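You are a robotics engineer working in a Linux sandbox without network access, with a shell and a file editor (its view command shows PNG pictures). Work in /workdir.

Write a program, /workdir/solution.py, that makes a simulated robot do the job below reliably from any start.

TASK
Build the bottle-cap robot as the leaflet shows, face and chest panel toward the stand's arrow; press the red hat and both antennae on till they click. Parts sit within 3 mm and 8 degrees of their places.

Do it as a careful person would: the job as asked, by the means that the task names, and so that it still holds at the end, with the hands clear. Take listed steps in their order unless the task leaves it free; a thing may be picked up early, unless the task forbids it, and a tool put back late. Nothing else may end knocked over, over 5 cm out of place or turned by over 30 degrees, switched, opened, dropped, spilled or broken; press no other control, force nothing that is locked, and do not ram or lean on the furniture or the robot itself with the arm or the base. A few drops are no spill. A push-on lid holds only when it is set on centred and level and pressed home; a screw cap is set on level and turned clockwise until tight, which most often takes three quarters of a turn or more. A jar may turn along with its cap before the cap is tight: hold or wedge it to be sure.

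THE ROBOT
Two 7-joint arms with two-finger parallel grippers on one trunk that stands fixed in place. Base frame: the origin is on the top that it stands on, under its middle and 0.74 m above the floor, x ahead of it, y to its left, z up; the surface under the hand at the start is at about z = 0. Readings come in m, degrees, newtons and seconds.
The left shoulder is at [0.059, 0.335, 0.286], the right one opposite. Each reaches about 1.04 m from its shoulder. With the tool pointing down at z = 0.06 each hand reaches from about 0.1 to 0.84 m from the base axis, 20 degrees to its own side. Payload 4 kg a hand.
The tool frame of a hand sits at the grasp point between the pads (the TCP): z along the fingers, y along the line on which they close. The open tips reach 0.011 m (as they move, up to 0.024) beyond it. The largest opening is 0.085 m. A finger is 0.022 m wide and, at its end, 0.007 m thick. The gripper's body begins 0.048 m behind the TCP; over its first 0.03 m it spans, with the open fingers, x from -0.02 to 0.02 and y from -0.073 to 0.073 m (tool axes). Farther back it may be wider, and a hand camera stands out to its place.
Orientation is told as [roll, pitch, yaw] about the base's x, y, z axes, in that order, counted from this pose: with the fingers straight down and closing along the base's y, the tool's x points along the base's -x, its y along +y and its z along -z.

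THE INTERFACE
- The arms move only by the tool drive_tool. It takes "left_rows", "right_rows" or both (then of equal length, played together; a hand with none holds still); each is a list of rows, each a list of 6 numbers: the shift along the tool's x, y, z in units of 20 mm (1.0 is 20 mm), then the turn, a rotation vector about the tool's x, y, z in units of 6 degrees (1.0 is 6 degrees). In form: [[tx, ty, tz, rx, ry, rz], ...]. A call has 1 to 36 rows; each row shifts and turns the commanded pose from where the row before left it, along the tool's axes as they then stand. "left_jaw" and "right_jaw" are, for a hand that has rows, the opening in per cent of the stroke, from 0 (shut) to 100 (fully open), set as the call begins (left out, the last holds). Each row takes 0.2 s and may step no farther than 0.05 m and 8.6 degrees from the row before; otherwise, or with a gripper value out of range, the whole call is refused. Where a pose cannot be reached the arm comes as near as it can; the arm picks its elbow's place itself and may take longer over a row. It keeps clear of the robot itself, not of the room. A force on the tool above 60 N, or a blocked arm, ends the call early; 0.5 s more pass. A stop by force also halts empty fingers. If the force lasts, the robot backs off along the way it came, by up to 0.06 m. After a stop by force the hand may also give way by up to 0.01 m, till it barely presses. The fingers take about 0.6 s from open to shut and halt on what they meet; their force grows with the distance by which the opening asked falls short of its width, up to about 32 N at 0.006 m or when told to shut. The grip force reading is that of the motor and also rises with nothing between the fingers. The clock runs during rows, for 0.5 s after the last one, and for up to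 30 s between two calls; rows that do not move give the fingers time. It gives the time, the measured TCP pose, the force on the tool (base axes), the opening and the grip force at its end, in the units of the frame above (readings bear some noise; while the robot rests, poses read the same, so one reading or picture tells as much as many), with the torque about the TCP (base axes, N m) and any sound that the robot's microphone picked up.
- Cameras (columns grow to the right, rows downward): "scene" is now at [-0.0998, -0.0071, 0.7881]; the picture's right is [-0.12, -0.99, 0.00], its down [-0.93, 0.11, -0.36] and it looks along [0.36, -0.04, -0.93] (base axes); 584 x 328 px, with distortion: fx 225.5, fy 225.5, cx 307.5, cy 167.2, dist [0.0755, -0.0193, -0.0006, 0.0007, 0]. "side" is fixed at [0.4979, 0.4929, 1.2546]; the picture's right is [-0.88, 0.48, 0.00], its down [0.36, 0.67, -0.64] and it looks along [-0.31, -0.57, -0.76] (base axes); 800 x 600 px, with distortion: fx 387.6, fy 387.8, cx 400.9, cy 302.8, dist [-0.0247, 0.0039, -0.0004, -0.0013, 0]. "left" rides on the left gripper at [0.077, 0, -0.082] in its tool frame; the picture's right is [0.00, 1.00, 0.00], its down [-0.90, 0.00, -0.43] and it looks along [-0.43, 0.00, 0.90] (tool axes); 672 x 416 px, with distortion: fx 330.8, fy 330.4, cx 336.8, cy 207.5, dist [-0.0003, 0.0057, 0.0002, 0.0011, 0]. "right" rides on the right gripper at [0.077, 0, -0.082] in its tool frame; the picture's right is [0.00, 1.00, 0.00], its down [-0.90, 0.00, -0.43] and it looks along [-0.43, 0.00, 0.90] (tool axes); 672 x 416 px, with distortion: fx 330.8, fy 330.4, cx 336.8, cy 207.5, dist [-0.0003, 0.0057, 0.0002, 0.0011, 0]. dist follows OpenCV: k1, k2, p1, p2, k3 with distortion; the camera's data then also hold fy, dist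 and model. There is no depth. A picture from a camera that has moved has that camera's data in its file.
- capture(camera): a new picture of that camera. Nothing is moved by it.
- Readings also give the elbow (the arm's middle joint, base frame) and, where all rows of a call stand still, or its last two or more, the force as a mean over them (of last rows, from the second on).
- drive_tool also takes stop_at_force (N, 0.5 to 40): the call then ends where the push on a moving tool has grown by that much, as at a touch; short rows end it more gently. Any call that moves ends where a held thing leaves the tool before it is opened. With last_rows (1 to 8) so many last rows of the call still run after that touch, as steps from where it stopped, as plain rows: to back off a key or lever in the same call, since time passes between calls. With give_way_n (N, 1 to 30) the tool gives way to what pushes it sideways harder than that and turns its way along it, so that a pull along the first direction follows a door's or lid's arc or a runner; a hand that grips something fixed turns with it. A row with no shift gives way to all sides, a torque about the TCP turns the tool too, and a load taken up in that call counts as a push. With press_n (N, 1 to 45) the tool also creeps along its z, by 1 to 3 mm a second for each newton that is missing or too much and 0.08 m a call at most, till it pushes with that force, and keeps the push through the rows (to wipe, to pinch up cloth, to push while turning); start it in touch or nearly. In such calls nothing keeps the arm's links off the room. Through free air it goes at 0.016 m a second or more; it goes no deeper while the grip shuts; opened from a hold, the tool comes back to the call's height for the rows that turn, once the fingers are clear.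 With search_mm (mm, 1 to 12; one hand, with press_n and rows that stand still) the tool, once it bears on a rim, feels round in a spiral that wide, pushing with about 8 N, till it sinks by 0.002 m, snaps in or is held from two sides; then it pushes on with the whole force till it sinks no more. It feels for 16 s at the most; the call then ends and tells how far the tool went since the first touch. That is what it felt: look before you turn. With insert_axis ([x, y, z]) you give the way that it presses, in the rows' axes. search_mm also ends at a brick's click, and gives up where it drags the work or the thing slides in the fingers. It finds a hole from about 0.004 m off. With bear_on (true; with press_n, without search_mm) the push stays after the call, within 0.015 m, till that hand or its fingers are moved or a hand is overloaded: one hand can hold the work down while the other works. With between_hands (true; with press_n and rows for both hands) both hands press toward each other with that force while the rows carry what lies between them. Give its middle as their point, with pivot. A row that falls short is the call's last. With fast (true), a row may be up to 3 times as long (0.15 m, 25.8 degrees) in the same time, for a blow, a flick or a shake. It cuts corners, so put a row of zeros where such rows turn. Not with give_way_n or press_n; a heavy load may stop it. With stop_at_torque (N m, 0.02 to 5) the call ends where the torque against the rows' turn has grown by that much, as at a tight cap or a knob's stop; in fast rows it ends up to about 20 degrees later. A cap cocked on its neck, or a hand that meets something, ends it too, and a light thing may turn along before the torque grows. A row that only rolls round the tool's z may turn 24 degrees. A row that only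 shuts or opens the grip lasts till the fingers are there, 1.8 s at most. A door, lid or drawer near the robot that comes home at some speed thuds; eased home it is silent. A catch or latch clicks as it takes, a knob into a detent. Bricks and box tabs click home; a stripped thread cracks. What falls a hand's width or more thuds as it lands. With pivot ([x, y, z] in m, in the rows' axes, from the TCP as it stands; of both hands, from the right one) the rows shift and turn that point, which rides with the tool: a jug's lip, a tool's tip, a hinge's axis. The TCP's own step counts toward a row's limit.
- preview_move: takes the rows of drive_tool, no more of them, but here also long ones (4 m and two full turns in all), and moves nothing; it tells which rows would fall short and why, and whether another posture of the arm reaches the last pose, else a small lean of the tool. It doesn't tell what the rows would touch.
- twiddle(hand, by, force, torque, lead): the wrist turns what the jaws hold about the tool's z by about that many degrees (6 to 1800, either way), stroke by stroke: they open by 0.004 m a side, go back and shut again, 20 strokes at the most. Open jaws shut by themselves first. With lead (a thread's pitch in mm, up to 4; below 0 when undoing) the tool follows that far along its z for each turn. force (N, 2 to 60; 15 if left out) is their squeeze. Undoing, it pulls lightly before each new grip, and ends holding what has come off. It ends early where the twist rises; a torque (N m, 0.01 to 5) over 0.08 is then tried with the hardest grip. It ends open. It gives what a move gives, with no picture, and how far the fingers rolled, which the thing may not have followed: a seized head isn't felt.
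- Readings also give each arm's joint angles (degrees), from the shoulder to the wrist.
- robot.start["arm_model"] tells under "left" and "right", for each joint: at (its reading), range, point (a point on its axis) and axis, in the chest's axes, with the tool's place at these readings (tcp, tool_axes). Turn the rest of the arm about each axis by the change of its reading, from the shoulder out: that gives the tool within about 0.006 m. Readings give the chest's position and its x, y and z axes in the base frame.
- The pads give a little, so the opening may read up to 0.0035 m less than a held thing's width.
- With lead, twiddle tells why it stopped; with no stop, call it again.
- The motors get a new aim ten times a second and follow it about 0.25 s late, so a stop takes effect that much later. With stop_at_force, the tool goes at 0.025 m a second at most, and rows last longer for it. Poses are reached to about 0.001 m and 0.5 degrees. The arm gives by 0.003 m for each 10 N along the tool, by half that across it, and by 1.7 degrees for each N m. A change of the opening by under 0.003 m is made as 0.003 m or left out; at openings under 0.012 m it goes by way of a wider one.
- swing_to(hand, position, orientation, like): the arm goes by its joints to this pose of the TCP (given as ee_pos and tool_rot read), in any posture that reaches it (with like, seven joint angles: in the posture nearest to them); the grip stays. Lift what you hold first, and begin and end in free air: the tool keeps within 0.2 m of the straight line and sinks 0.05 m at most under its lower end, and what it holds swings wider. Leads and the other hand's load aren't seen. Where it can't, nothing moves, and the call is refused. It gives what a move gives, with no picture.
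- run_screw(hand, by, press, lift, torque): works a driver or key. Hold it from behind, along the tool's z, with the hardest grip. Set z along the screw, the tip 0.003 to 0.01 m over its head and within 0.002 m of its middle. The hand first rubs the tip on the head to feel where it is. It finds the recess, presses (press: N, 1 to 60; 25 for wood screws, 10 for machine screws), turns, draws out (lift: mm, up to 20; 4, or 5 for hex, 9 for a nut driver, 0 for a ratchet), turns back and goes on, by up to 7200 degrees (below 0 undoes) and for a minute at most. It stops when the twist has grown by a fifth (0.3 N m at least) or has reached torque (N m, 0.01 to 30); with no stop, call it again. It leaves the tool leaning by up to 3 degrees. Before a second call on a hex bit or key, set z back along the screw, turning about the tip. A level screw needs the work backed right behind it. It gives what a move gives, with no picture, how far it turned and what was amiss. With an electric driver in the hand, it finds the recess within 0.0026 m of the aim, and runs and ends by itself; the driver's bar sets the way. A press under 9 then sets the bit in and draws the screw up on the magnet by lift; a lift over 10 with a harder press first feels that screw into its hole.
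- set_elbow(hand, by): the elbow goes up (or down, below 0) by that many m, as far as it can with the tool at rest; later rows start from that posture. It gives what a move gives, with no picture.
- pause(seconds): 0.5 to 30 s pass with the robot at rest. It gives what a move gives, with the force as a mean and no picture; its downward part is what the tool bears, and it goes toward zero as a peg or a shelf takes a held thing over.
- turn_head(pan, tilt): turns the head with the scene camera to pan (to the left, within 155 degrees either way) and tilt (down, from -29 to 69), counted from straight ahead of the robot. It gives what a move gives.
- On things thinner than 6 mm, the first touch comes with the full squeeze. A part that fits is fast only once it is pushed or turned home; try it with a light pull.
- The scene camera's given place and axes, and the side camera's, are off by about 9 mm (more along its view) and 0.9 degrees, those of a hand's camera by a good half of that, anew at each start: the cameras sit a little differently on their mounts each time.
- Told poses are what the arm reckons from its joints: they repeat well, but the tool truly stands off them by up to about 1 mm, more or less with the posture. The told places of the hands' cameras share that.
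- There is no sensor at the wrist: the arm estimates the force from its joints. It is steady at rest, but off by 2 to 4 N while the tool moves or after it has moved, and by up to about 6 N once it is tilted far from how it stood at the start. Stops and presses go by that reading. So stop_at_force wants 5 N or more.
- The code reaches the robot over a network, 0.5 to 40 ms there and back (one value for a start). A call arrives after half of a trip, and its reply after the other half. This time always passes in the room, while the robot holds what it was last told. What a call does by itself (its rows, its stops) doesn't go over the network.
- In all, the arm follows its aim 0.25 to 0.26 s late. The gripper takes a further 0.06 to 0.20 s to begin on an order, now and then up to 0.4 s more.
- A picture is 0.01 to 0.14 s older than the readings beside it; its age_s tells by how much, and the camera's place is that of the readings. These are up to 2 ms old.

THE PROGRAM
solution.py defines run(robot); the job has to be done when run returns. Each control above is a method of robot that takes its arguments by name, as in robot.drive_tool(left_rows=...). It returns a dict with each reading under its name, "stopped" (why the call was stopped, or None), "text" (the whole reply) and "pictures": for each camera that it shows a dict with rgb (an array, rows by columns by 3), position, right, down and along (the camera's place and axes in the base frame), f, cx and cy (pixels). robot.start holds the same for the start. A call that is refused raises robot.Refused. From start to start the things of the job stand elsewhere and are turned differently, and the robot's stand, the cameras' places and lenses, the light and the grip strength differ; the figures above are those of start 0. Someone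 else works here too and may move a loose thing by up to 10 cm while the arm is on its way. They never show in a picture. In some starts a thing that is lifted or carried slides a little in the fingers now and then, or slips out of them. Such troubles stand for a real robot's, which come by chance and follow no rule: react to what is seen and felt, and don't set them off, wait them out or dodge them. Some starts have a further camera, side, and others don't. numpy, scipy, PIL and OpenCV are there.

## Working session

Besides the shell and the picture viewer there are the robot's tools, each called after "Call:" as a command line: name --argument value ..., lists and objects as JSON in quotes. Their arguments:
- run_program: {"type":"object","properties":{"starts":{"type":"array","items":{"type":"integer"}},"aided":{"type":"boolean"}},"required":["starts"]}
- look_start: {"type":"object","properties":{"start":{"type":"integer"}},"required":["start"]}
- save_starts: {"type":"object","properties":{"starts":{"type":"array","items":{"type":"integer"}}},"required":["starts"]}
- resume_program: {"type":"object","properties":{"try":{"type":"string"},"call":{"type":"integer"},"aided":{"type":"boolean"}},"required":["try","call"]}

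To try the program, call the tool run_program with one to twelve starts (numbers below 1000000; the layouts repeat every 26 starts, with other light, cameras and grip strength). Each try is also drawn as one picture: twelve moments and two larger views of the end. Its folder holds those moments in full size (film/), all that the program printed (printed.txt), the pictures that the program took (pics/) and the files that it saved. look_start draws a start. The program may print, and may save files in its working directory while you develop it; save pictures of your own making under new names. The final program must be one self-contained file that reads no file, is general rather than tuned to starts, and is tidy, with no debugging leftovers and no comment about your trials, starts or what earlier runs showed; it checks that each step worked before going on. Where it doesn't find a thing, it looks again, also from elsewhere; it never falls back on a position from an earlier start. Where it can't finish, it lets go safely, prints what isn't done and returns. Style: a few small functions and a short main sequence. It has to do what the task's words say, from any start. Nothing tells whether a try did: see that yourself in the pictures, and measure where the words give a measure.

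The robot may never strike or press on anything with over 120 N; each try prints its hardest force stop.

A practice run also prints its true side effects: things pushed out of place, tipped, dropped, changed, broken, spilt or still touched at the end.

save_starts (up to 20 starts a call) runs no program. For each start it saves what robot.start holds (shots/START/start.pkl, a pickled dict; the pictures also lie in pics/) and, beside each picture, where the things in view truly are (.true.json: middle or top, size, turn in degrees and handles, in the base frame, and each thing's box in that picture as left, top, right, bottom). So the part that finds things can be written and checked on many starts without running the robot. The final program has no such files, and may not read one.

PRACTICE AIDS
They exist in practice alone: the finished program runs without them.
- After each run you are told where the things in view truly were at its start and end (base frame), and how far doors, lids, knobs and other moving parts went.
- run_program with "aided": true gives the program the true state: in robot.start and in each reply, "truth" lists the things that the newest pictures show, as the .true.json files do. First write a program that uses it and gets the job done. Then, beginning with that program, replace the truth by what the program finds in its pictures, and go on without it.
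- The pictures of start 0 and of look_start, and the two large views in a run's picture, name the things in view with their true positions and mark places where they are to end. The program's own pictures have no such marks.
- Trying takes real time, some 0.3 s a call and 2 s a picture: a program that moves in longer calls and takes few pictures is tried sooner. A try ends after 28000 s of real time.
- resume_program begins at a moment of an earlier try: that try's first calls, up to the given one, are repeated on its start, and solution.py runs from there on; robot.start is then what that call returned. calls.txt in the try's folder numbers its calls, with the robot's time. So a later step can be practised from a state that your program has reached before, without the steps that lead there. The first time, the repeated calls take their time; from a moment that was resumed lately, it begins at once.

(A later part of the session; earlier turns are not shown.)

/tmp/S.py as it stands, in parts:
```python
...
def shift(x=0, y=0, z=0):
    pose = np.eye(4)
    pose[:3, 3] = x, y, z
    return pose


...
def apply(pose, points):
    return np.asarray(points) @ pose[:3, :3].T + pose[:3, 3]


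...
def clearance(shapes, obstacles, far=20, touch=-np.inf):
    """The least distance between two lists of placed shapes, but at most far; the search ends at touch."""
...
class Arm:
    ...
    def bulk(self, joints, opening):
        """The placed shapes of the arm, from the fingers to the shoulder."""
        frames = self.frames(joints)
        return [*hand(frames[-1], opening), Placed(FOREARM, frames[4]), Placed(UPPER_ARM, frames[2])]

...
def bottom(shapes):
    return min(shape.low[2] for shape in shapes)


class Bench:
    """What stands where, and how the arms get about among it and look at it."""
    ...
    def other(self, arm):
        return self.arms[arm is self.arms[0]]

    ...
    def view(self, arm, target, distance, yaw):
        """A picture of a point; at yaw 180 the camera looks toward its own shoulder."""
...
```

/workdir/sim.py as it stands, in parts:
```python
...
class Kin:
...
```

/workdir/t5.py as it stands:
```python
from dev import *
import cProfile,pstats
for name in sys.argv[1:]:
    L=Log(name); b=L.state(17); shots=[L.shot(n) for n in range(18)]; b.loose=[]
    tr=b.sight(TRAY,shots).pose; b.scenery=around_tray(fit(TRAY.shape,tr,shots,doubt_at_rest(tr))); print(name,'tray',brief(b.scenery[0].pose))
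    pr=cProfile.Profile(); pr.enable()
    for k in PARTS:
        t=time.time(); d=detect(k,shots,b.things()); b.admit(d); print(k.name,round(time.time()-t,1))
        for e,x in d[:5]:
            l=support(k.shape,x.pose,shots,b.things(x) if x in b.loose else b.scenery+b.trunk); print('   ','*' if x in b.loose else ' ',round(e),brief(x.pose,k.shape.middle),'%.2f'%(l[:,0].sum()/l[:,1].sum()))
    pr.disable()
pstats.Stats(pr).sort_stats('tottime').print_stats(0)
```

```bash
cd /workdir && cat src/d_arm.py src/e_bench.py
```

```text
# ---------------------------------------------------------------- one arm

LINKS = (0, 420.8, 0, 314.3, 0, 309.5, 0)
JOINT_LIMITS = np.array([168, 120, 168, 143, 168, 112, 168])
PARKED = np.array([0, -24, 0, 123, 0, -20, 0])
DOWN = turn('y', 180)
UPPER_ARM, FOREARM = (blank(lathe((52, -length), (52, 45), sides=12), pitch=20) for length in LINKS[1:4:2])


def hand(tool, opening):
    return [Placed(shape, tool) for shape in (fingers(round(opening)), PALM, WRIST)]


class Arm:
    """An arm with its gripper and camera. A held thing's pose is in the tool's frame."""

    def __init__(self, robot, side):
        self.robot, self.side = robot, side
        self.signs = np.array([1, 1, -1, 1, -1, 1, -1]) if side == 'right' else np.array([-1, 1, 1, 1, 1, 1, 1])
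        self.shoulder = np.array([60, -330 * self.signs[0], 285.7])
        self.held, self.width, self.clicked = None, 0, False
        self.read(robot.start)
        self.aim = self.tool
        picture = robot.start['pictures'][side]
        camera = shift(*1000 * np.array(picture['position']))
        camera[:3, :3] = Rotation.from_matrix(np.c_[picture['right'], picture['down'], picture['along']]).as_matrix()
        self.mount = inv(self.tool) @ camera
        self.casts = [colour_cast(picture['rgb'])]

    def read(self, reply):
        self.tool = shift(*1000 * np.array(reply[self.side + '_ee_pos'])) @ turn('xyz', reply[self.side + '_tool_rot']) @ DOWN
        self.joints = np.array(reply[self.side + '_joint angles'])
        self.opening = 1000 * reply[self.side + '_opening']
        self.load = reply[self.side + '_force'][2]
        self.clicked |= any(line.startswith('heard') and ('snap' in line or 'click' in line) for line in reply['text'].split('\n'))

    def frames(self, joints):
        """The poses at the end of each link; the last is the tool's."""
        frames = [shift(*self.shoulder)]
        for axis, angle, length in zip('zyzyzyz', joints * self.signs + (0, 0, 0, 0, 0, 0, 180), LINKS):
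            frames.append(frames[-1] @ turn(axis, angle) @ shift(z=length))
        return frames

    def solve(self, tool):
        """The joint angles for a tool pose, elbow up."""
        upper, fore, hand = LINKS[1::2]
        x, y, z = apply(tool, (0, 0, -hand)) - self.shoulder
        bend = np.arccos(np.clip((x * x + y * y + z * z - upper ** 2 - fore ** 2) / (2 * upper * fore), -1, 1))
        lift = np.arctan2(np.hypot(x, y), z) - np.arctan2(fore * np.sin(bend), upper + fore * np.cos(bend))
        bearing, lift, bend = np.degrees([np.arctan2(y, x), lift, bend])
        wrist = turn('ZY', (bearing, lift + bend)).T @ tool
        roll, pitch, spin = np.degrees([np.arctan2(wrist[1, 2], wrist[0, 2]), np.arccos(np.clip(wrist[2, 2], -1, 1)),
                                        np.arctan2(-wrist[2, 1], wrist[2, 0])])
        if abs(roll) > 120:
            roll, pitch, spin = roll % 360 - 180, -pitch, spin % 360 - 180
        return np.array([bearing, lift, 0, bend, roll, pitch, spin]) * self.signs

    def strain(self, tool):
        """A cost for nearing the joints' limits; infinite beyond them."""
        joints = self.solve(tool)
        spare = min(*(JOINT_LIMITS - abs(joints)), joints[3] - 20, abs(joints[5]) - 8)
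        return np.inf if spare < 0 else max(0, 1 - spare / 15) ** 2 + abs(joints[4]) / 200

    def burden(self, tool):
        return [Thing(self.held.kind, tool @ self.held.pose)] if self.held else []

    def bulk(self, joints, opening):
        """The placed shapes of the arm, from the fingers to the shoulder."""
        frames = self.frames(joints)
        return [*hand(frames[-1], opening), Placed(FOREARM, frames[4]), Placed(UPPER_ARM, frames[2])]

    def settle(self, reply, aim):
        """Takes in a reply, and notices a held part that has gone."""
        self.read(reply)
        self.aim = self.tool if reply['stopped'] else aim
        if self.held and self.opening < self.width - 5:
            name, self.held = self.held.kind.name, None
            raise Snag(f'the {name} slipped out of the fingers')

    def swing(self, goal):
        """Goes by the joints to a tool pose, in arcs short enough to stay near their chords."""
        end = self.solve(goal)
        for joints in np.linspace(self.joints, end, 2 + int(abs(end - self.joints)[:6].max() // 55))[1:]:
            tool = self.frames(joints)[-1]
            try:
                reply = self.robot.swing_to(hand=self.side, position=(tool[:3, 3] / 1000).tolist(), like=joints.tolist(),
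                                            orientation=Rotation.from_matrix((tool @ DOWN)[:3, :3]).as_euler('xyz', degrees=True).tolist())
            except self.robot.Refused as refusal:
                raise Snag(f'the {self.side} arm will not go there: {refusal}')
            self.settle(reply, tool)
            if norm(self.tool[:3, 3] - tool[:3, 3]) > 10:
                raise Snag(f'the {self.side} arm was held up')

    def push(self, tool, speed, **options):
        """Aims along a straight line at speed (mm/s); gives the distance by which the tool fell short."""
        way, rotation = tool[:3, 3] - self.aim[:3, 3], between(self.aim, tool)
        count = int(np.clip(np.ceil(max(norm(way) / (0.2 * speed), norm(rotation) / 6)), 1, 36))
        rows = [[*(way @ (self.aim @ twist([0, 0, 0, *rotation * k / count]))[:3, :3] / count / 20).tolist(), *(rotation / count / 6).tolist()]
                for k in range(count)]
        self.settle(self.robot.drive_tool(**{self.side + '_rows': rows}, **options), tool)
        return norm(self.tool[:3, 3] - tool[:3, 3])

    def glide(self, tool, speed=120):
        """A straight move through free air."""
        for _ in range(3):
            if self.push(tool, speed) < 2.5:
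                return
            self.aim = self.tool
        raise Snag(f'the {self.side} arm fell short')

    def jaws(self, opening):
        if opening:
            self.held = None
        reply = self.robot.drive_tool(**{self.side + '_rows': [[0] * 6] * 3, self.side + '_jaw': float(min(100, opening / 0.85))})
        self.settle(reply, self.aim)

    def look(self):
        self.settle(self.robot.pause(seconds=0.5), self.aim)
        picture = self.robot.capture(camera=self.side)['pictures'][self.side]
        if len(self.casts) < 9:
            self.casts.append(colour_cast(picture['rgb']))
        return Shot(picture, self)


# ---------------------------------------------------------------- the workplace

WALL = blank(slab(100, 1800, 0, 900, x=50), pitch=200)
BASE = blank(lathe((56, 0), (56, 340), sides=16))
POLE = blank(np.vstack([slab(100, 100, 0, 1, x=-30), slab(100, 120, 850, 851, x=-100)]), pitch=20)


def around_tray(pose):
    """The tray's rim and blocks, and the leaflet and the wall behind it."""
    if pose[0, 1] < 0:
        pose = pose @ turn('z', 180)
    pose = shift(*pose[:2, 3]) @ turn('z', np.degrees(np.arctan2(pose[1, 0], pose[0, 0])))
    rim = [slab(306, 4, 0, 14, y=y) for y in (-106, 106)] + [slab(4, 216, 0, 14, x=x) for x in (-151, 151)]
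    leaflet = np.array([[x, y, z] for x in (-360, 260) for y, z in ((128, 0), (224, 275), (380, 275), (380, 0))])
    return [Placed(blank(*rim, *BLOCKS, pitch=4), pose), Placed(blank(leaflet, pitch=25), pose), Placed(WALL, shift(pose[0, 3] + 375))]


def side_wall(y):
    return Placed(WALL, shift(y=y) @ turn('z', 90))


def apart(a, b):
    return norm(a.middle - b.middle) > 10 and clearance([a], [b], 1) > -3


def bottom(shapes):
    return min(shape.low[2] for shape in shapes)


class Bench:
    """What stands where, and how the arms get about among it and look at it."""

    def __init__(self, robot):
        self.arms = [Arm(robot, 'right'), Arm(robot, 'left')]
        self.loose, self.built, self.scenery = [], [], []
        self.trunk = [Placed(BASE, shift(*arm.shoulder[:2])) for arm in self.arms] + [Placed(POLE, shift())]
        left = self.arms[1]
        self.wall = side_wall(max(450, *[shape.high[1] + 30 for shape in left.bulk(left.joints, 85)]))
        self.ceiling = 280   # what hasn't been seen may reach this high
        self.last_seen, self.failed = {}, []

    def things(self, but=None):
        return [thing for thing in self.loose + self.built + self.scenery + self.trunk if thing is not but]

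    def other(self, arm):
        return self.arms[arm is self.arms[0]]

    def obstacles(self, arm, but=None, parked=True):
        other = self.other(arm)
        return [*self.things(but), self.wall, *other.bulk(PARKED if parked else other.joints, 85)]

    def room(self, arm, joints, obstacles):
        """The free space round the forearm, the hand and what it holds."""
        shapes = arm.bulk(joints, arm.opening)[:-1]
        shapes += arm.burden(shapes[0].pose)
        return min(clearance(shapes, obstacles, 16, 0), bottom(shapes) - self.ceiling + 10)

    def use(self, arm):
        """Parks the other arm, high and out of the way."""
        other = self.other(arm)
        if abs(other.joints - PARKED).max() > 5:
            self.go(other, other.frames(PARKED)[-1])
        return arm

    def route(self, arm, goal, obstacles):
        """Poses above both ends of a move, between which a swing is clear."""
        def over(tool, level):
            lifts = np.arange(level - tool[2, 3], 0, -15)
            return next((raised(tool, lift) for lift in lifts if arm.strain(raised(tool, lift)) < np.inf), tool)
        best = -np.inf, None, None
        for level in np.arange(min(arm.tool[2, 3], goal[2, 3]), 460, 25):
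            start, end = over(arm.tool, level), over(goal, level)
            first, last = arm.joints if start is arm.tool else arm.solve(start), arm.solve(end)
            least = np.inf
            for joints in np.linspace(first, last, 3 + int(max(abs(last - first) / (2, 2, 3, 2, 4, 4, 8)))):
                least = min(least, self.room(arm, joints, obstacles))
                if least <= best[0]:
                    break
            if least > best[0]:
                best = least, start, end
            if least > 15:
                break
        if best[0] < 2:
            raise Snag(f'the {arm.side} arm has no free way')
        return best[1:]

    def go(self, arm, goal):
        """Moves the tool to a pose, straight if that is short and clear, else over the top."""
        obstacles = self.obstacles(arm, parked=False)
        way, rotation = goal[:3, 3] - arm.tool[:3, 3], between(arm.tool, goal)
        line = [shift(*way * part) @ arm.tool @ twist([0, 0, 0, *rotation * part]) for part in np.linspace(0, 1, 12)[1:]]
        if norm(way) > 180 or norm(rotation) > 12 or any(arm.strain(t) == np.inf or self.room(arm, arm.solve(t), obstacles) < 4 for t in line):
            start, end = self.route(arm, goal, obstacles)
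            if start is not arm.tool:
                arm.glide(start)
            arm.swing(end)
            if end is goal:
                return
        arm.glide(goal)

    def look_from(self, arm, options):
        """A picture from the cheapest of the (cost, tool pose) options that is free, as a list."""
        obstacles = self.obstacles(arm)
        for cost, tool in by_cost((cost + arm.strain(tool), tool) for cost, tool in options):
            if cost < np.inf and self.room(arm, arm.solve(tool), obstacles) > 10:
                self.go(self.use(arm), tool)
                return [arm.look()]
        return []

    def view(self, arm, target, distance, yaw):
        """A picture of a point; at yaw 180 the camera looks toward its own shoulder."""
        bearing = np.degrees(np.arctan2(*(target[:2] - arm.shoulder[:2])[::-1]))
        options = []
        for swivel, lean, way, scale in product((0, -25, 25), (0, 15, 30), range(0, 360, 60), (1, 1.15, 1.4)):
            tool = turn('z', bearing + yaw + swivel) @ turn('ZYZ', (way, lean, -way)) @ DOWN
            tool[:3, 3] = target - apply(tool @ arm.mount, (0, 0, distance * scale))
            options.append((abs(swivel) / 30 + lean / 20 + 4 * (scale - 1), tool))
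        return self.look_from(arm, options)

    def peek(self, arm, tool, side):
        """A picture past the fingers, from beside a tool pose, of what lies ahead of it."""
        return self.look_from(arm, [(lift / 40 + abs(back - 50) / 30 + abs(aside - 35) / 25, raised(tool @ shift(-back, side * aside, -25), lift))
                                    for lift, back, aside in product((0, 15, 30, 50, 80, 120), (50, 25, 0), (35, 15))])

    def missing(self, kind):
        held = [arm.held for arm in self.arms if arm.held]
        return sum(step.kind is kind for step in STEPS) - sum(thing.kind is kind for thing in self.loose + self.built + held)

    def review(self, shots, wanted=None):
        """Brings the loose parts up to date with pictures, and looks in them for the missing ones."""
        found = []
        for thing in list(self.loose):
            shape, others = thing.shape, self.things(thing)
            pose = fit(shape, thing.pose, shots, doubt_at_rest(thing.pose), others, (12, 8, 5, 3, 2))
            lengths = support(shape, pose, shots, others)
            in_view = sum(shot.shows(thing.skin, others).mean() > 0.7 for shot in shots)
            if in_view > 1 or (in_view and not confirmed(lengths)):
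                self.loose.remove(thing)
                self.last_seen[thing.kind] = thing.middle
                if confirmed(lengths, 2):
                    found.append((evidence(lengths), Thing(thing.kind, pose)))
        self.admit(found + (detect(wanted, shots, [t for t in self.things() if t.shape is not wanted.shape]) if wanted else []))
        for kind in PARTS:
            if self.missing(kind):
                self.admit(detect(kind, shots, self.things()))

    def admit(self, found):
        """Takes in things by the weight of their evidence, unless their place or number is taken."""
        for _, thing in sorted(found, key=lambda pair: -pair[0]):
            outside = all(fixed.distance([thing.middle], 1) > 0 for fixed in self.scenery)
            if self.missing(thing.kind) and outside and all(apart(thing, other) for other in self.loose + self.built):
                self.loose.append(thing)

    def sweep(self, near):
        """Pairs of pictures of ever farther places, starting near a point."""
        places = [near, *[np.array([x, y, 10]) for x in (110, 260, 410) for y in range(-620, 500, 160)]]
        for place in sorted(places, key=lambda place: norm(place - near)):
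            for arm in sorted(self.arms, key=lambda arm: norm(arm.shoulder - place)):
                shots = [] if self.other(arm).held else [shot for yaw in (220, 140, 60) for shot in self.view(arm, place, 330, yaw)]
                if len(shots) > 1:
                    yield shots
                    break

    def find(self, kind):
        """The loose parts of a kind, searched for if none is known."""
        sweep = self.sweep(self.last_seen.get(kind, self.built[0].middle))
        while not any(thing.kind is kind for thing in self.loose):
            shots = next(sweep, None)
            if not shots:
                raise Lost(f'no {kind.name} is to be seen')
            self.review(shots)
        return [thing for thing in self.loose if thing.kind is kind]

    def sight(self, kind, shots):
        """The best sighting of the stand or the tray in any one picture."""
        for shots in chain([shots], self.sweep(np.array([300, -200, 10]))):
            found = [pair for shot in shots for pair in detect(kind, [shot], times=1)]
            if found:
                return max(found, key=lambda pair: pair[0])[1]
        raise Lost(f'the {kind.name} is not to be seen')

    def survey(self):
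        """Looks over the table with both hands, and calibrates their cameras on the stand."""
        shots = []
        for arm, bearings in zip(self.arms[::-1], ((0, -30, -60), (60, 30, 0, -35, -70))):
            for bearing in bearings:
                shots += self.view(arm, apply(shift(*arm.shoulder[:2]) @ turn('z', bearing), (270, 0, 0)), 420, 180)
        self.built = [self.sight(STAND, shots)]
        self.scenery = around_tray(self.sight(TRAY, shots).pose)
        self.ceiling = 140
        for arm in self.arms:
            close = [shot for yaw in (320, 250, 180, 110, 40) for shot in self.view(arm, apply(self.built[0].pose, (0, 0, 20)), 270, yaw)]
            sightings = [(shot, found[0][1].pose) for shot in close for found in [detect(STAND, [shot], times=1)] if found]
            if len(sightings) < 3:
                raise Lost('the stand is not to be seen from near')
            self.built = [Thing(STAND, calibrate(arm, sightings))]
            shots += close
        tray = self.sight(TRAY, shots).pose
        self.scenery = around_tray(fit(TRAY.shape, tray, shots, doubt_at_rest(tray)))
        self.review(shots)
        self.wall = side_wall(max([450] + [thing.middle[1] + 190 for thing in self.loose]))
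        self.ceiling = 14
```

```bash
cd /workdir && cat src/f_plan.py src/z_dev.py build.sh dev.py sim.py t3.py t6.py
```

```text
# ---------------------------------------------------------------- choosing grips

Hold = namedtuple('Hold', 'cost tool opening')
Plan = namedtuple('Plan', 'cost thing arm grip take put')
NO_HOLD, NO_PLAN = Hold(np.inf, None, None), Plan(np.inf, *[None] * 5)


def by_cost(options):
    return sorted(options, key=lambda option: option[0])


def spins(kind, pose):
    """(cost, pose) pairs for the turns of a part about its axis that leave it the same."""
    if not kind.round:
        return [(0, pose)]
    if abs(pose[2, 2]) > 0.9:
        return [(0, pose @ turn('z', angle)) for angle in range(0, 360, 15)]
    down = np.degrees(np.arctan2(-pose[2, 1], -pose[2, 0]))
    return [(abs(angle) / 15, pose @ turn('z', down + angle)) for angle in range(-45, 46, 15)]


def best_hold(bench, arm, grip, places, floor, but=None, limit=np.inf):
    """The best way to have a grip on a part at one of the (cost, pose) places, coming from above."""
    options, obstacles = [], bench.obstacles(arm, but)
    for cost, pose in places:
        tool = pose @ grip.pose
        if cost < limit and tool[2, 2] < 0.1 and bottom(hand(tool, grip.width)) > floor + 0.3:
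            cost += max(arm.strain(raised(tool, lift)) for lift in (0, 40, 90))
            cost += 3 * ramp(unit(tool[:3, :3] @ (-0.6, 0, 0.8))[2], -0.8, 0)   # the camera sees best from above
            cost += 2 * sum(norm(tool[:3, 3] - t[:3, 3]) < 20 and norm(between(tool, t)) < 20 for t in bench.failed)
            options += [Hold(cost + extra, tool, grip.width + slack) for slack, extra in ((14, 0), (8, 0.7), (4, 2))]
    best = NO_HOLD
    for option in by_cost(options):
        if option.cost >= min(best.cost, limit):
            break
        room = clearance(hand(option.tool, option.opening) + hand(option.tool, grip.width)[:1], obstacles, 6, 0.5)
        if room > 0.5:
            best = by_cost([best, option._replace(cost=option.cost + (6 - room) ** 2 / 10)])[0]
    return best


def takes(bench, thing, grips, limit=np.inf):
    """The ways to take a part, as plans that still lack its setting down."""
    plans = []
    for grip, arm in product(grips, bench.arms):
        cost = grip.cost + norm(thing.middle - arm.shoulder) / 300
        take = best_hold(bench, arm, grip, spins(thing.kind, thing.pose), thing.low[2], thing, limit - cost)
        if take.cost < np.inf:
            plans.append(Plan(cost + take.cost, thing, arm, grip, take, None))
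    return plans


def best_plan(bench, plans, places, floor=0):
    """The best of the plans, completed by setting the part at one of the places."""
    best = NO_PLAN
    for plan in by_cost(plans):
        if plan.cost < best.cost:
            put = best_hold(bench, plan.arm, plan.grip, places, floor, plan.thing, best.cost - plan.cost)
            best = by_cost([best, plan._replace(cost=plan.cost + put.cost, put=put)])[0]
    return best


def seats(step, base):
    return [(drop / 10, pose) for drop in step.drops for _, pose in spins(step.kind, base.pose @ step.seat @ shift(z=drop))]


def clear_spots(bench, thing):
    """The part, laid at free places on the tray in all directions."""
    kind, tray = thing.kind, bench.scenery[0].pose
    rest = shift(*-apply(kind.rests[0], kind.shape.middle)[:2], 4) @ kind.rests[0]
    for y, x, yaw in product((20, 50), (-40, 30, -100, 100), range(0, 360, 45)):
        there = Thing(kind, tray @ shift(x, y) @ turn('z', yaw) @ rest)
        if clearance([there], bench.things(thing)) > 15:
            yield there


def way_round(bench, thing, places):
    """A plan to lay a part down where it can then be taken well."""
    kind, best = thing.kind, (np.inf, NO_PLAN)
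    plans = by_cost(takes(bench, thing, [*kind.grips, *kind.rescues]))[:8]
    for there in clear_spots(bench, thing):
        plan = best_plan(bench, plans, spins(kind, raised(there.pose, 1)), 4)
        if plan.cost < np.inf:
            after = best_plan(bench, takes(bench, there, kind.grips, 4), places).cost
            best = by_cost([best, (min(after, 12) + plan.cost - plans[0].cost, plan)])[0]
            if best[0] < 6.5:
                break
    return best[1]




# ---- development only
import pickle as _pk, time as _tm, sys as _sys, traceback as _tb
np.set_printoptions(suppress=True, precision=2, linewidth=200)
_LOG = []; _ST = {'bench': None, 't': 0, 'calls': 0}
def _b(T, mid=(0, 0, 0)):
    v = T[:3, 0] if abs(T[2, 2]) > .9 else T[:3, 2]
    return '%s yaw %.1f tilt %.1f' % (apply(T, mid).round(1), np.degrees(np.arctan2(v[1], v[0])), np.degrees(np.arccos(np.clip(T[2, 2], -1, 1))))
_F = []
def _w(*a):
    if not _F: _F.append(open('log.txt', 'w'))
    print(*a, file=_F[0], flush=True)
def _p(*a): _w('[%d %.0fs #%d]' % (_ST['calls'], _ST['t'], len(_LOG)), *a)
def _dump(ts): return [(t.kind.name, t.pose.copy()) for t in ts]
def _wrap(owner, name, after=None, before=None):
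    old = getattr(owner, name) if not isinstance(owner, dict) else owner[name]
    def new(*a, **k):
        if before: before(*a, **k)
        r = old(*a, **k)
        if after: after(r, *a, **k)
        return r
    if isinstance(owner, dict): owner[name] = new
    else: setattr(owner, name, new)
def _shot(_, shot, picture, arm):
    b = _ST['bench']; shot.n = len(_LOG)
    pic = {k: v for k, v in picture.items() if k != 'rgb'}; pic['png'] = cv2.imencode('.png', picture['rgb'])[1]
    stack = [f.name for f in _tb.extract_stack() if f.name not in ('new', '_shot', '<listcomp>', 'look')][-5:]
    _LOG.append(dict(pic=pic, side=arm.side, tool=arm.tool.copy(), opening=arm.opening, mount=arm.mount.copy(), casts=list(arm.casts), call=_ST['calls'],
                     held=_dump([arm.held]) if arm.held else [], loose=_dump(b.loose), built=_dump(b.built), stack=stack))
_wrap(Shot, '__init__', _shot)
_wrap(Bench, '__init__', lambda r, b, *a: _ST.update(bench=b))
def _reviewed(r, b, shots, wanted=None):
    _p('review', [s.n for s in shots], wanted and wanted.name, 'missing', [k.name for k in PARTS if b.missing(k)])
    for t in b.loose:
        if not wanted or t.kind is wanted:
            l = support(t.kind.shape, t.pose, shots, b.things(t)); _w('      ', t.kind.name, _b(t.pose, t.kind.shape.middle), 'sup %.2f/%.0f' % (l[:, 0].sum() / (l[:, 1].sum() + 1e-9), l[:, 1].sum()))
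_wrap(Bench, 'review', _reviewed)
_wrap(globals(), 'calibrate', lambda r, arm, s: _p('calibrated', arm.side, len(s), arm.mount[:3, 3], 'stand', _b(r)))
_wrap(Bench, 'survey', lambda r, b: _p('tray', _b(b.scenery[0].pose)))
_wrap(Snag, '__init__', lambda r, e, *a: _p('SNAG', *a))
class _Spy:
    def __init__(s, robot): s._r = robot; s.start = robot.start; s.Refused = robot.Refused; s.trace = []
    def __getattr__(s, name):
        def call(**k):
            r = getattr(s._r, name)(**k)
            _ST['calls'] += 1; _ST['t'] = r.get('time', _ST['t'])
            heard = [l for l in r['text'].split('\n') if l.startswith('heard')]
            if heard or r['stopped']: _p('   ', name, heard, r['stopped'])
            s.trace.append((name, k, {a: v for a, v in r.items() if a != 'pictures'}))
            return r
        return call
def _traced(job):
    def run(robot):
        spy = _Spy(robot); t = _tm.process_time()
        try: job(spy)
        except Exception: _w(_tb.format_exc()); print('EXCEPTION')
        _p('END cpu %.0f pictures %d' % (_tm.process_time() - t, len(_LOG)))
        _pk.dump(dict(shots=_LOG, trace=spy.trace, built=_dump(_ST['bench'].built), mounts={a.side: a.mount for a in _ST['bench'].arms}, scenery=[t.pose for t in _ST['bench'].scenery]), open('log.pkl', 'wb'))
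    return run
#!/bin/bash
# build.sh [extra file]: development build
cd /workdir; cat src/[a-y]_*.py src/z_dev.py $1 > solution.py; echo "run = _traced(run)" >> solution.py; python3 -m py_compile solution.py
"""offline helpers"""
import sys,glob,pickle,time,json,os,types
import numpy as np,cv2
np.set_printoptions(suppress=True,precision=2,linewidth=200)
def source(): return ''.join(open(f).read() for f in sorted(glob.glob('/workdir/src/[a-y]_*.py')))
S=types.ModuleType('S'); sys.modules['S']=S
open('/tmp/S.py','w').write(source()); exec(compile(source(),'/tmp/S.py','exec'),S.__dict__)
globals().update({k:v for k,v in S.__dict__.items() if not k.startswith('__')})
class Fake:
    def __init__(s,start): s.start=start
def draw(shot,things,scale=1,colour=(255,255,0)):
    im=cv2.resize(np.clip(shot.rgb*190,0,255).astype(np.uint8),None,fx=scale,fy=scale,interpolation=cv2.INTER_CUBIC)[...,::-1].copy()
    for shape,T in things:
        i,rim=shape.outline(apply(inv(T),shot.camera[:3,3]))
        for u,v in (shot.pixels(apply(T,shape.points[i]))+.5)*scale-.5:
            if abs(u)<1e4 and abs(v)<1e4: cv2.circle(im,(int(round(u)),int(round(v))),1 if scale>2.5 else 0,colour,-1)
    return im
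def zoom(shot,shape,T,size=450,pad=1.25):
    c=shot.pixels(apply(T,shape.corners)); ww=max(np.ptp(c,axis=0).max()*pad,40); c=(c.max(0)+c.min(0))/2; sc=size/ww
    return cv2.getRectSubPix(draw(shot,[(shape,T)],sc),(size,size),tuple(map(float,np.round(c*sc))))[::-1,::-1].copy()
def sheet(ims,out,cols=3):
    ims=list(ims)
    while len(ims)%cols: ims.append(ims[0]*0)
    cv2.imwrite(out,np.vstack([np.hstack(ims[k:k+cols]) for k in range(0,len(ims),cols)]))
def tilt(T): return np.degrees(np.arccos(np.clip(T[2,2],-1,1)))
def brief(T,mid=(0,0,0)):
    v=T[:3,0] if T[2,2]>.9 else T[:3,2]
    return '%s yaw %.1f tilt %.1f'%(apply(T,mid).round(1),np.degrees(np.arctan2(v[1],v[0])),tilt(T))
KINDS=[STAND,TRAY,WIDE_CAP,BLUE_LEG,ORANGE_LEG,NECK,BODY,HEAD,HAT,ARM,ANTENNA]
TRUE={'robot stand':STAND,'wide bottle cap':WIDE_CAP,'blue leg piece':BLUE_LEG,'orange leg piece':ORANGE_LEG,'bottle cap':NECK,'robot body':BODY,'robot head':HEAD,'toothpaste cap':HAT,'robot arm':ARM,'antenna':ANTENNA}
BYNAME={k.name:k for k in KINDS}
def things_of(l): return [Thing(BYNAME[n],p) for n,p in l]
class Log:
    def __init__(s,name):
        s.dir=sorted(glob.glob('/workdir/runs/%s*'%name))[-1]; d=pickle.load(open(s.dir+'/log.pkl','rb')); s.d=d; s.e=d['shots']; s.trace=d['trace']
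        s.no=int(s.dir.split('start')[-1]); s.start=pickle.load(open('/workdir/shots/%d/start.pkl'%(s.no%26),'rb'))
        s.bench=Bench(Fake(s.start)); s.arms={a.side:a for a in s.bench.arms}
        for e in s.e: s.arms[e['side']].mount=e['mount']
        s.cache={}
        if 'mounts' in d:
            for k,m in d['mounts'].items(): s.arms[k].mount=m
            if d['scenery']: s.bench.scenery=around_tray(d['scenery'][0])
        else:
            for k,r in (('right',range(8,13)),('left',range(13,18))): calibrate(s.arms[k],[(s.shot(n),detect(STAND,[s.shot(n)],times=1)[0][1].pose) for n in r])
    def shot(s,n):
        if n not in s.cache:
            e=s.e[n]; a=s.arms[e['side']]; a.tool=e['tool']; a.opening=e['opening']; a.casts=e['casts']; a.held=(things_of(e['held']) or [None])[0]
            s.cache[n]=Shot(dict(e['pic'],rgb=cv2.imdecode(e['pic']['png'],1)),a); a.held=None
        return s.cache[n]
    def state(s,n): s.bench.loose=things_of(s.e[n]['loose']); s.bench.built=things_of(s.e[n]['built']); return s.bench
"""kinematic stand-in for the robot (no pictures) to test routes and plans"""
from dev import *
from alltruth import truth
class Kin:
    class Refused(Exception): pass
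    def __init__(s,i):
        s.start=pickle.load(open('shots/%d/start.pkl'%i,'rb')); s.r=dict(s.start); s.arms={k:Arm(s,k) for k in ('left','right')}; s.t=0
        s.pose={k:a.tool for k,a in s.arms.items()}
    def set(s,k,T,q=None):
        s.pose[k]=T; s.r=dict(s.r); s.r[k+'_ee_pos']=T[:3,3]/1000; s.r[k+'_tool_rot']=Rotation.from_matrix((T@DOWN)[:3,:3]).as_euler('xyz',degrees=True)
        s.r[k+'_joint angles']=s.arms[k].solve(T) if q is None else q; s.r['stopped']=None; return s.r
    def swing_to(s,hand,position,orientation,like):
        s.t+=1+abs(np.array(like)-s.r[hand+'_joint angles']).max()/20
        return s.set(hand,shift(*1000*np.array(position))@turn('xyz',orientation)@DOWN,np.array(like))
    def drive_tool(s,**k):
        h='left' if 'left_rows' in k else 'right'; T=s.pose[h]
        for r in k[h+'_rows']: T=T@twist(np.array(r)*[20,20,20,6,6,6]); s.t+=.2
        if h+'_jaw' in k: s.r[h+'_opening']=k[h+'_jaw']*.00085
        s.t+=.5; return s.set(h,T)
    def pause(s,seconds): s.t+=seconds; s.r['stopped']=None; return s.r
    def capture(s,camera): return s.start
def true_things(i):
    out=[]
    for t in truth(i):
        if t['name'] in TRUE:
            K=TRUE[t['name']]; R=turn('z',t['yaw'])@turn('x',t['tilt']) if t['tilt'] else turn('z',t['yaw'])
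            out.append(Thing(K,shift(*1000*np.array(t['centre']))@R@shift(*-K.shape.middle)))
    return out
from sim import *
for i in range(13,26):
    R=Kin(i); b=Bench(R); t=time.time(); n=[]
    for arm,bs in zip(b.arms[::-1], ((0, -30, -60), (60, 30, 0, -35, -70))):
        for bearing in bs:
            sh=b.view(arm, apply(shift(*arm.shoulder[:2]) @ turn('z', bearing), (270, 0, 0)), 420, 180); n.append(len(sh))
            if i==0: print(brief(arm.tool),arm.joints)
    T=true_things(i); b.built=[x for x in T if x.kind is STAND]; body=[x for x in T if x.kind is BODY][0]
    b.scenery=around_tray(body.pose@shift(62,-47)); b.ceiling=140
    for arm in b.arms:
        for yaw in (320, 250, 180, 110, 40):
            n.append(len(b.view(arm, apply(b.built[0].pose, (0, 0, 20)), 270, yaw)))
            if i==0: print(brief(arm.tool),arm.joints)
    print(i,n,round(R.t),round(time.time()-t,1))
print([(x.kind.name,brief(x.pose,x.kind.shape.middle)) for x in true_things(0) if x.kind in (ARM,ANTENNA)])
from sim import *
for i in map(int,sys.argv[1:]):
    R=Kin(i); b=Bench(R); t=time.time()
    T=true_things(i); b.built=[x for x in T if x.kind is STAND]; body=[x for x in T if x.kind is BODY][0]; b.loose=[x for x in T if x.kind is not STAND]
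    b.scenery=around_tray(body.pose@shift(62,-48)); b.ceiling=14; b.wall=side_wall(max([450]+[x.middle[1]+190 for x in b.loose]))
    out=[]
    for st in STEPS:
        base=[x for x in b.built if x.kind is st.base][0]; c=[x for x in b.loose if x.kind is st.kind]
        if c:
            pl=seats(st,base); p=best_plan(b,[q for x in c for q in takes(b,x,st.kind.grips)],pl); txt=''; th=p.thing or c[0]
            if p.cost>8:
                w=way_round(b,th,pl); txt=' ROUND %s %s'%(th.middle.round(),'%.1f %s w%.0f g%.1f'%(w.cost,w.arm.side,w.grip.width,w.take.cost) if w.arm else 'NONE')
            if p.cost<np.inf:
                drop=(inv(base.pose@st.seat)@p.put.tool@inv(p.grip.pose))[2,3]
                out.append('%s:%s%.1f(%.0f,%.0f,d%.0f%s)'%(st.kind.name[:3],p.arm.side[0],p.cost,180-tilt(p.take.tool),180-tilt(p.put.tool),drop,'n'*int(p.take.opening<p.grip.width+7)+'N'*int(p.put.opening<p.grip.width+7))+txt)
            else: out.append(st.kind.name+txt)
            b.loose.remove(th)
        b.built.append(Thing(st.kind,base.pose@st.seat))
    print(i,'%.0fs'%(time.time()-t),' '.join(out),flush=True)
```

```bash
cd /workdir && ls runs runs/008_start0 && cat alltruth.py && python3 t5.py 009_start21 2>&1 | tail -30; nproc
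```

```text
runs:
003_start12
004_start0
005_start0
006_start0
007_start0
008_start0
009_start13
009_start21
009_start23
009_start4

runs/008_start0:
calls.txt
film
film.png
left.pkl
pics
printed.txt
right.pkl
solution.py
import json,glob,pickle,sys
def truth(i):
    th={}
    for f in glob.glob(f'shots/{i}/pics/*.true.json'):
        for t in json.load(open(f))['things']:
            if 'centre' not in t: print(t); continue
            k=(t['name'],tuple(t['centre']))
            if k not in th or 'size' in t: th[k]=t
    return [th[k] for k in sorted(th)]
if __name__=='__main__':
  for i in range(26):
    s=pickle.load(open(f'shots/{i}/start.pkl','rb'))
    print('== start',i, s['left_ee_pos'],s['right_ee_pos'],s['head pan, tilt'], s['pictures']['scene']['rgb'].shape[:2],s['pictures']['scene']['f'],s['pictures']['left']['f'])
    for t in truth(i):
        if 'leg' in t['name'] or 'wide' in t['name']: continue
        print('   ',t['name'][:14].ljust(14),t['centre'],t.get('yaw'),t.get('tilt'), '' if 'size' in t else t)
    * 13 [307.6  -3.   10.9] yaw 3.4 tilt 0.0 0.91
    * 9 [319.3  76.   11.8] yaw -4.6 tilt 0.0 0.84
      2 [321.3  71.5  19.1] yaw 83.4 tilt 120.0 0.52
      1 [309.3  -6.2  12.2] yaw 109.5 tilt 85.1 0.46
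      1 [310.2  -7.1  13.9] yaw 119.5 tilt 91.0 0.45
blue leg piece 0.4
    * 9 [210.3   4.9  16.7] yaw 2.0 tilt 0.0 0.84
    * 5 [230.8 144.   16. ] yaw -1.3 tilt 0.0 0.86
      4 [210.8   4.9  17.3] yaw -28.5 tilt 83.4 0.57
      2 [232.  144.5  15.9] yaw 171.4 tilt 95.8 0.57
orange leg piece 1.2
    * 8 [220.5  75.   16.8] yaw -6.2 tilt 0.0 0.86
    * 5 [242.3 213.4  15.6] yaw 3.8 tilt 0.0 0.90
      3 [242.1 213.2  16.3] yaw -157.6 tilt 88.0 0.69
      2 [221.4  73.9  15.4] yaw 33.7 tilt 92.1 0.51
      2 [ 227.5 -352.3   13.9] yaw 174.9 tilt 84.5 0.49
neck cap 0.4
    * 4 [334.5 164.1   9.9] yaw -2.2 tilt 0.0 0.75
      2 [333.6 159.8  16.9] yaw -97.7 tilt 68.5 0.62
      2 [336.8 166.3  15. ] yaw -132.4 tilt 112.0 0.61
hat 0.3
    * 5 [ 141.4 -403.7    9.2] yaw -1.0 tilt 0.0 0.93
      2 [ 141.8 -405.2    6.6] yaw -112.4 tilt 88.4 0.66
      2 [ 140.5 -405.1    6.4] yaw -133.2 tilt 90.9 0.65
antenna 0.4
    * 4 [ 274.  -602.5   10.1] yaw 175.7 tilt 91.2 0.81
      4 [ 274.1 -602.5   10.3] yaw 176.8 tilt 93.3 0.79
    * 3 [ 266.1 -564.8    7.4] yaw -97.5 tilt 87.6 0.74
         6604551 function calls (6604464 primitive calls) in 15.578 seconds

2
```

View /workdir/start0/pics/000_side.png

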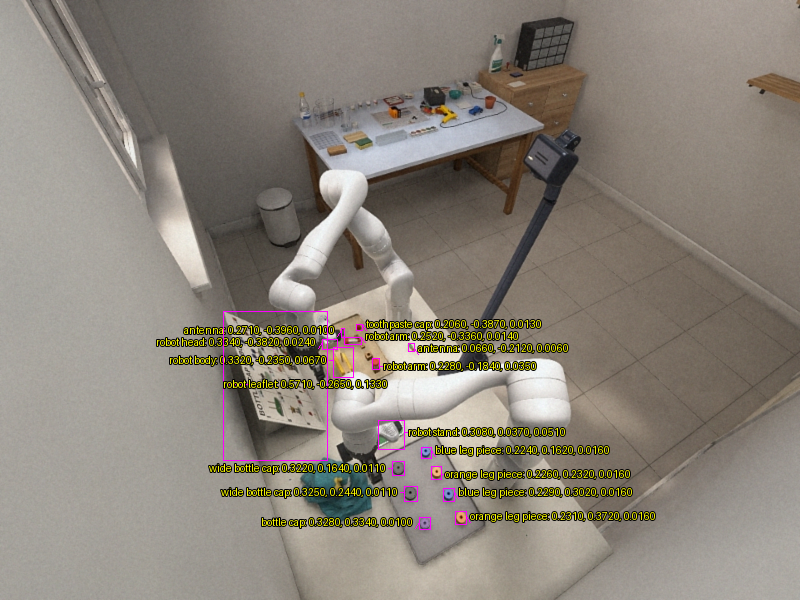

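```bash
cd /workdir && cat > t9.py <<'E'
from sim import *
for i in range(26):
    R=Kin(i); b=Bench(R); L=b.arms[1]; Rr=b.arms[0]
    def cl(arm):
        sh=arm.bulk(arm.joints,85)[:-1]
        return [round(clearance(sh,o,30)) for o in (b.trunk,[b.wall],b.other(arm).bulk(b.other(arm).joints,85))]+[round(bottom(sh))]
    try:
        b.view(L, apply(shift(*L.shoulder[:2]), (270, 0, 0)), 420, 180); ok='ok'
    except Snag as e: ok=str(e)
    R=Kin(i); b=Bench(R); L=b.arms[1]; Rr=b.arms[0]
    print(i,ok,L.tool[:3,3].round(),L.joints,cl(L),Rr.tool[:3,3].round(),cl(Rr),round(b.wall.low[1]))
E
python3 t9.py
```

```text
0 ok [423. 181. 296.] [ -8.4  16.5 -40.   93.5  10.9  73.9 146.6] [30, 30, 30, 282] [ 437. -143.  260.] [30, 30, 30, 247] 450
1 ok [541.  55. 319.] [ 19.1  36.6 -23.2  55.4  13.6  90.3 142. ] [30, 30, 30, 305] [ 513. -436.  332.] [30, 30, 30, 326] 450
2 ok [540.  60. 291.] [ 16.7  36.9 -25.9  60.8  15.2  85.3 140.8] [30, 30, 30, 277] [ 513. -484.  270.] [30, 30, 30, 264] 450
3 ok [376. -16. 257.] [ 45.   24.2  -3.6  85.1   1.6  70.8 131.2] [30, 30, 30, 246] [ 423. -622.  286.] [30, 30, 30, 276] 450
4 ok [372. -58. 242.] [ 41.2  29.7 -16.1  80.2   8.4  71.3 122. ] [30, 30, 30, 230] [ 455. -598.  299.] [30, 30, 30, 291] 450
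5 ok [401. 228. 300.] [-40.5  26.6 -82.6  98.3  27.   79.2 133.2] [30, 30, 30, 283] [ 431. -163.  306.] [30, 30, 30, 292] 546
6 ok [541. -52. 291.] [ 34.9  46.  -10.3  40.5   7.4  93.8 138.4] [30, 30, 30, 280] [ 421. -623.  274.] [30, 30, 30, 265] 450
7 ok [483. 249. 339.] [-23.6  24.3 -53.3  79.7  19.3  85.5 151.3] [30, 30, 30, 324] [451. -91. 302.] [30, 30, 30, 289] 488
8 ok [376.  -0. 257.] [ 43.3  22.8  -4.   87.3   1.6  70.  132.4] [30, 30, 30, 246] [ 450. -436.  248.] [30, 30, 30, 241] 450
9 ok [541. -52. 291.] [ 39.5  45.4   3.6  41.   -2.6  93.6 142.9] [30, 30, 30, 281] [ 449. -603.  250.] [30, 30, 30, 242] 450
10 ok [376.  -7. 263.] [ 34.2  24.4 -18.7  85.1   8.   71.9 126.2] [30, 30, 30, 251] [ 438. -488.  263.] [30, 30, 30, 255] 450
11 ok [511. 364. 287.] [  21.5   23.    38.6   85.6  -14.5   76.4 -161.8] [30, 30, 30, 280] [ 449. -102.  299.] [30, 30, 30, 286] 472
12 ok [544. -18. 294.] [ 30.2  42.8 -14.3  46.7   9.7  91.3 139.3] [30, 30, 30, 282] [ 398. -484.  311.] [30, 30, 30, 302] 450
13 ok [461. 288. 302.] [-39.3  27.7 -69.1  90.   26.1  80.5 147.9] [30, 30, 30, 286] [ 447. -107.  294.] [30, 30, 30, 281] 547
14 ok [436. 326. 312.] [-53.1  31.7 -85.3  93.4  31.8  84.5 145.2] [30, 30, 30, 294] [453. -80. 319.] [30, 30, 30, 306] 603
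15 ok [461. 288. 338.] [-35.4  22.1 -60.3  84.9  19.2  84.  155. ] [30, 30, 30, 323] [ 433. -153.  246.] [30, 30, 30, 233] 513
16 the left arm has no free way [466. 281. 286.] [-38.8  31.3 -72.4  91.4  30.2  79.7 143.3] [30, 30, 30, 269] [ 446. -110.  271.] [30, 30, 30, 258] 561
17 ok [372. -56. 247.] [ 47.   28.4  -6.3  80.3   3.2  71.4 126.5] [30, 30, 30, 236] [ 210. -781.  282.] [30, 30, 30, 274] 450
18 ok [375. -36. 254.] [ 47.   26.1  -3.4  82.5   1.6  71.3 129.5] [30, 30, 30, 244] [ 478. -596.  244.] [30, 30, 30, 236] 450
19 ok [376.  -0. 351.] [ 45.7  19.9  -0.5  74.    0.2  86.  133.8] [30, 30, 30, 340] [ 511. -430.  333.] [30, 30, 30, 328] 450
20 ok [372. -58. 247.] [ 48.7  28.4  -3.8  80.1   1.9  71.5 127.4] [30, 30, 30, 236] [ 477. -582.  264.] [30, 30, 30, 256] 450
21 ok [538. -74. 292.] [ 35.6  49.1 -15.8  34.9  11.9  96.9 135.4] [30, 30, 30, 279] [ 474. -584.  260.] [30, 30, 30, 252] 450
22 ok [376. -17. 260.] [ 42.7  24.3  -7.3  84.4   3.1  71.4 129.8] [30, 30, 30, 249] [ 417. -585.  260.] [30, 30, 30, 251] 450
23 ok [376. -18. 269.] [ 35.1  25.2 -19.1  82.9   8.3  73.4 125.1] [30, 30, 30, 256] [ 465. -592.  246.] [30, 30, 30, 238] 450
24 the left arm has no free way [506. 370. 264.] [  33.9   29.4   61.5   90.   -26.4   76.4 -149.1] [30, 30, 30, 259] [537. -82. 287.] [30, 30, 30, 272] 478
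25 ok [543.  -1. 347.] [ 32.1  41.2  -6.2  39.1   4.1  99.8 143.8] [30, 30, 30, 336] [ 440. -466.  258.] [30, 30, 30, 250] 450
```

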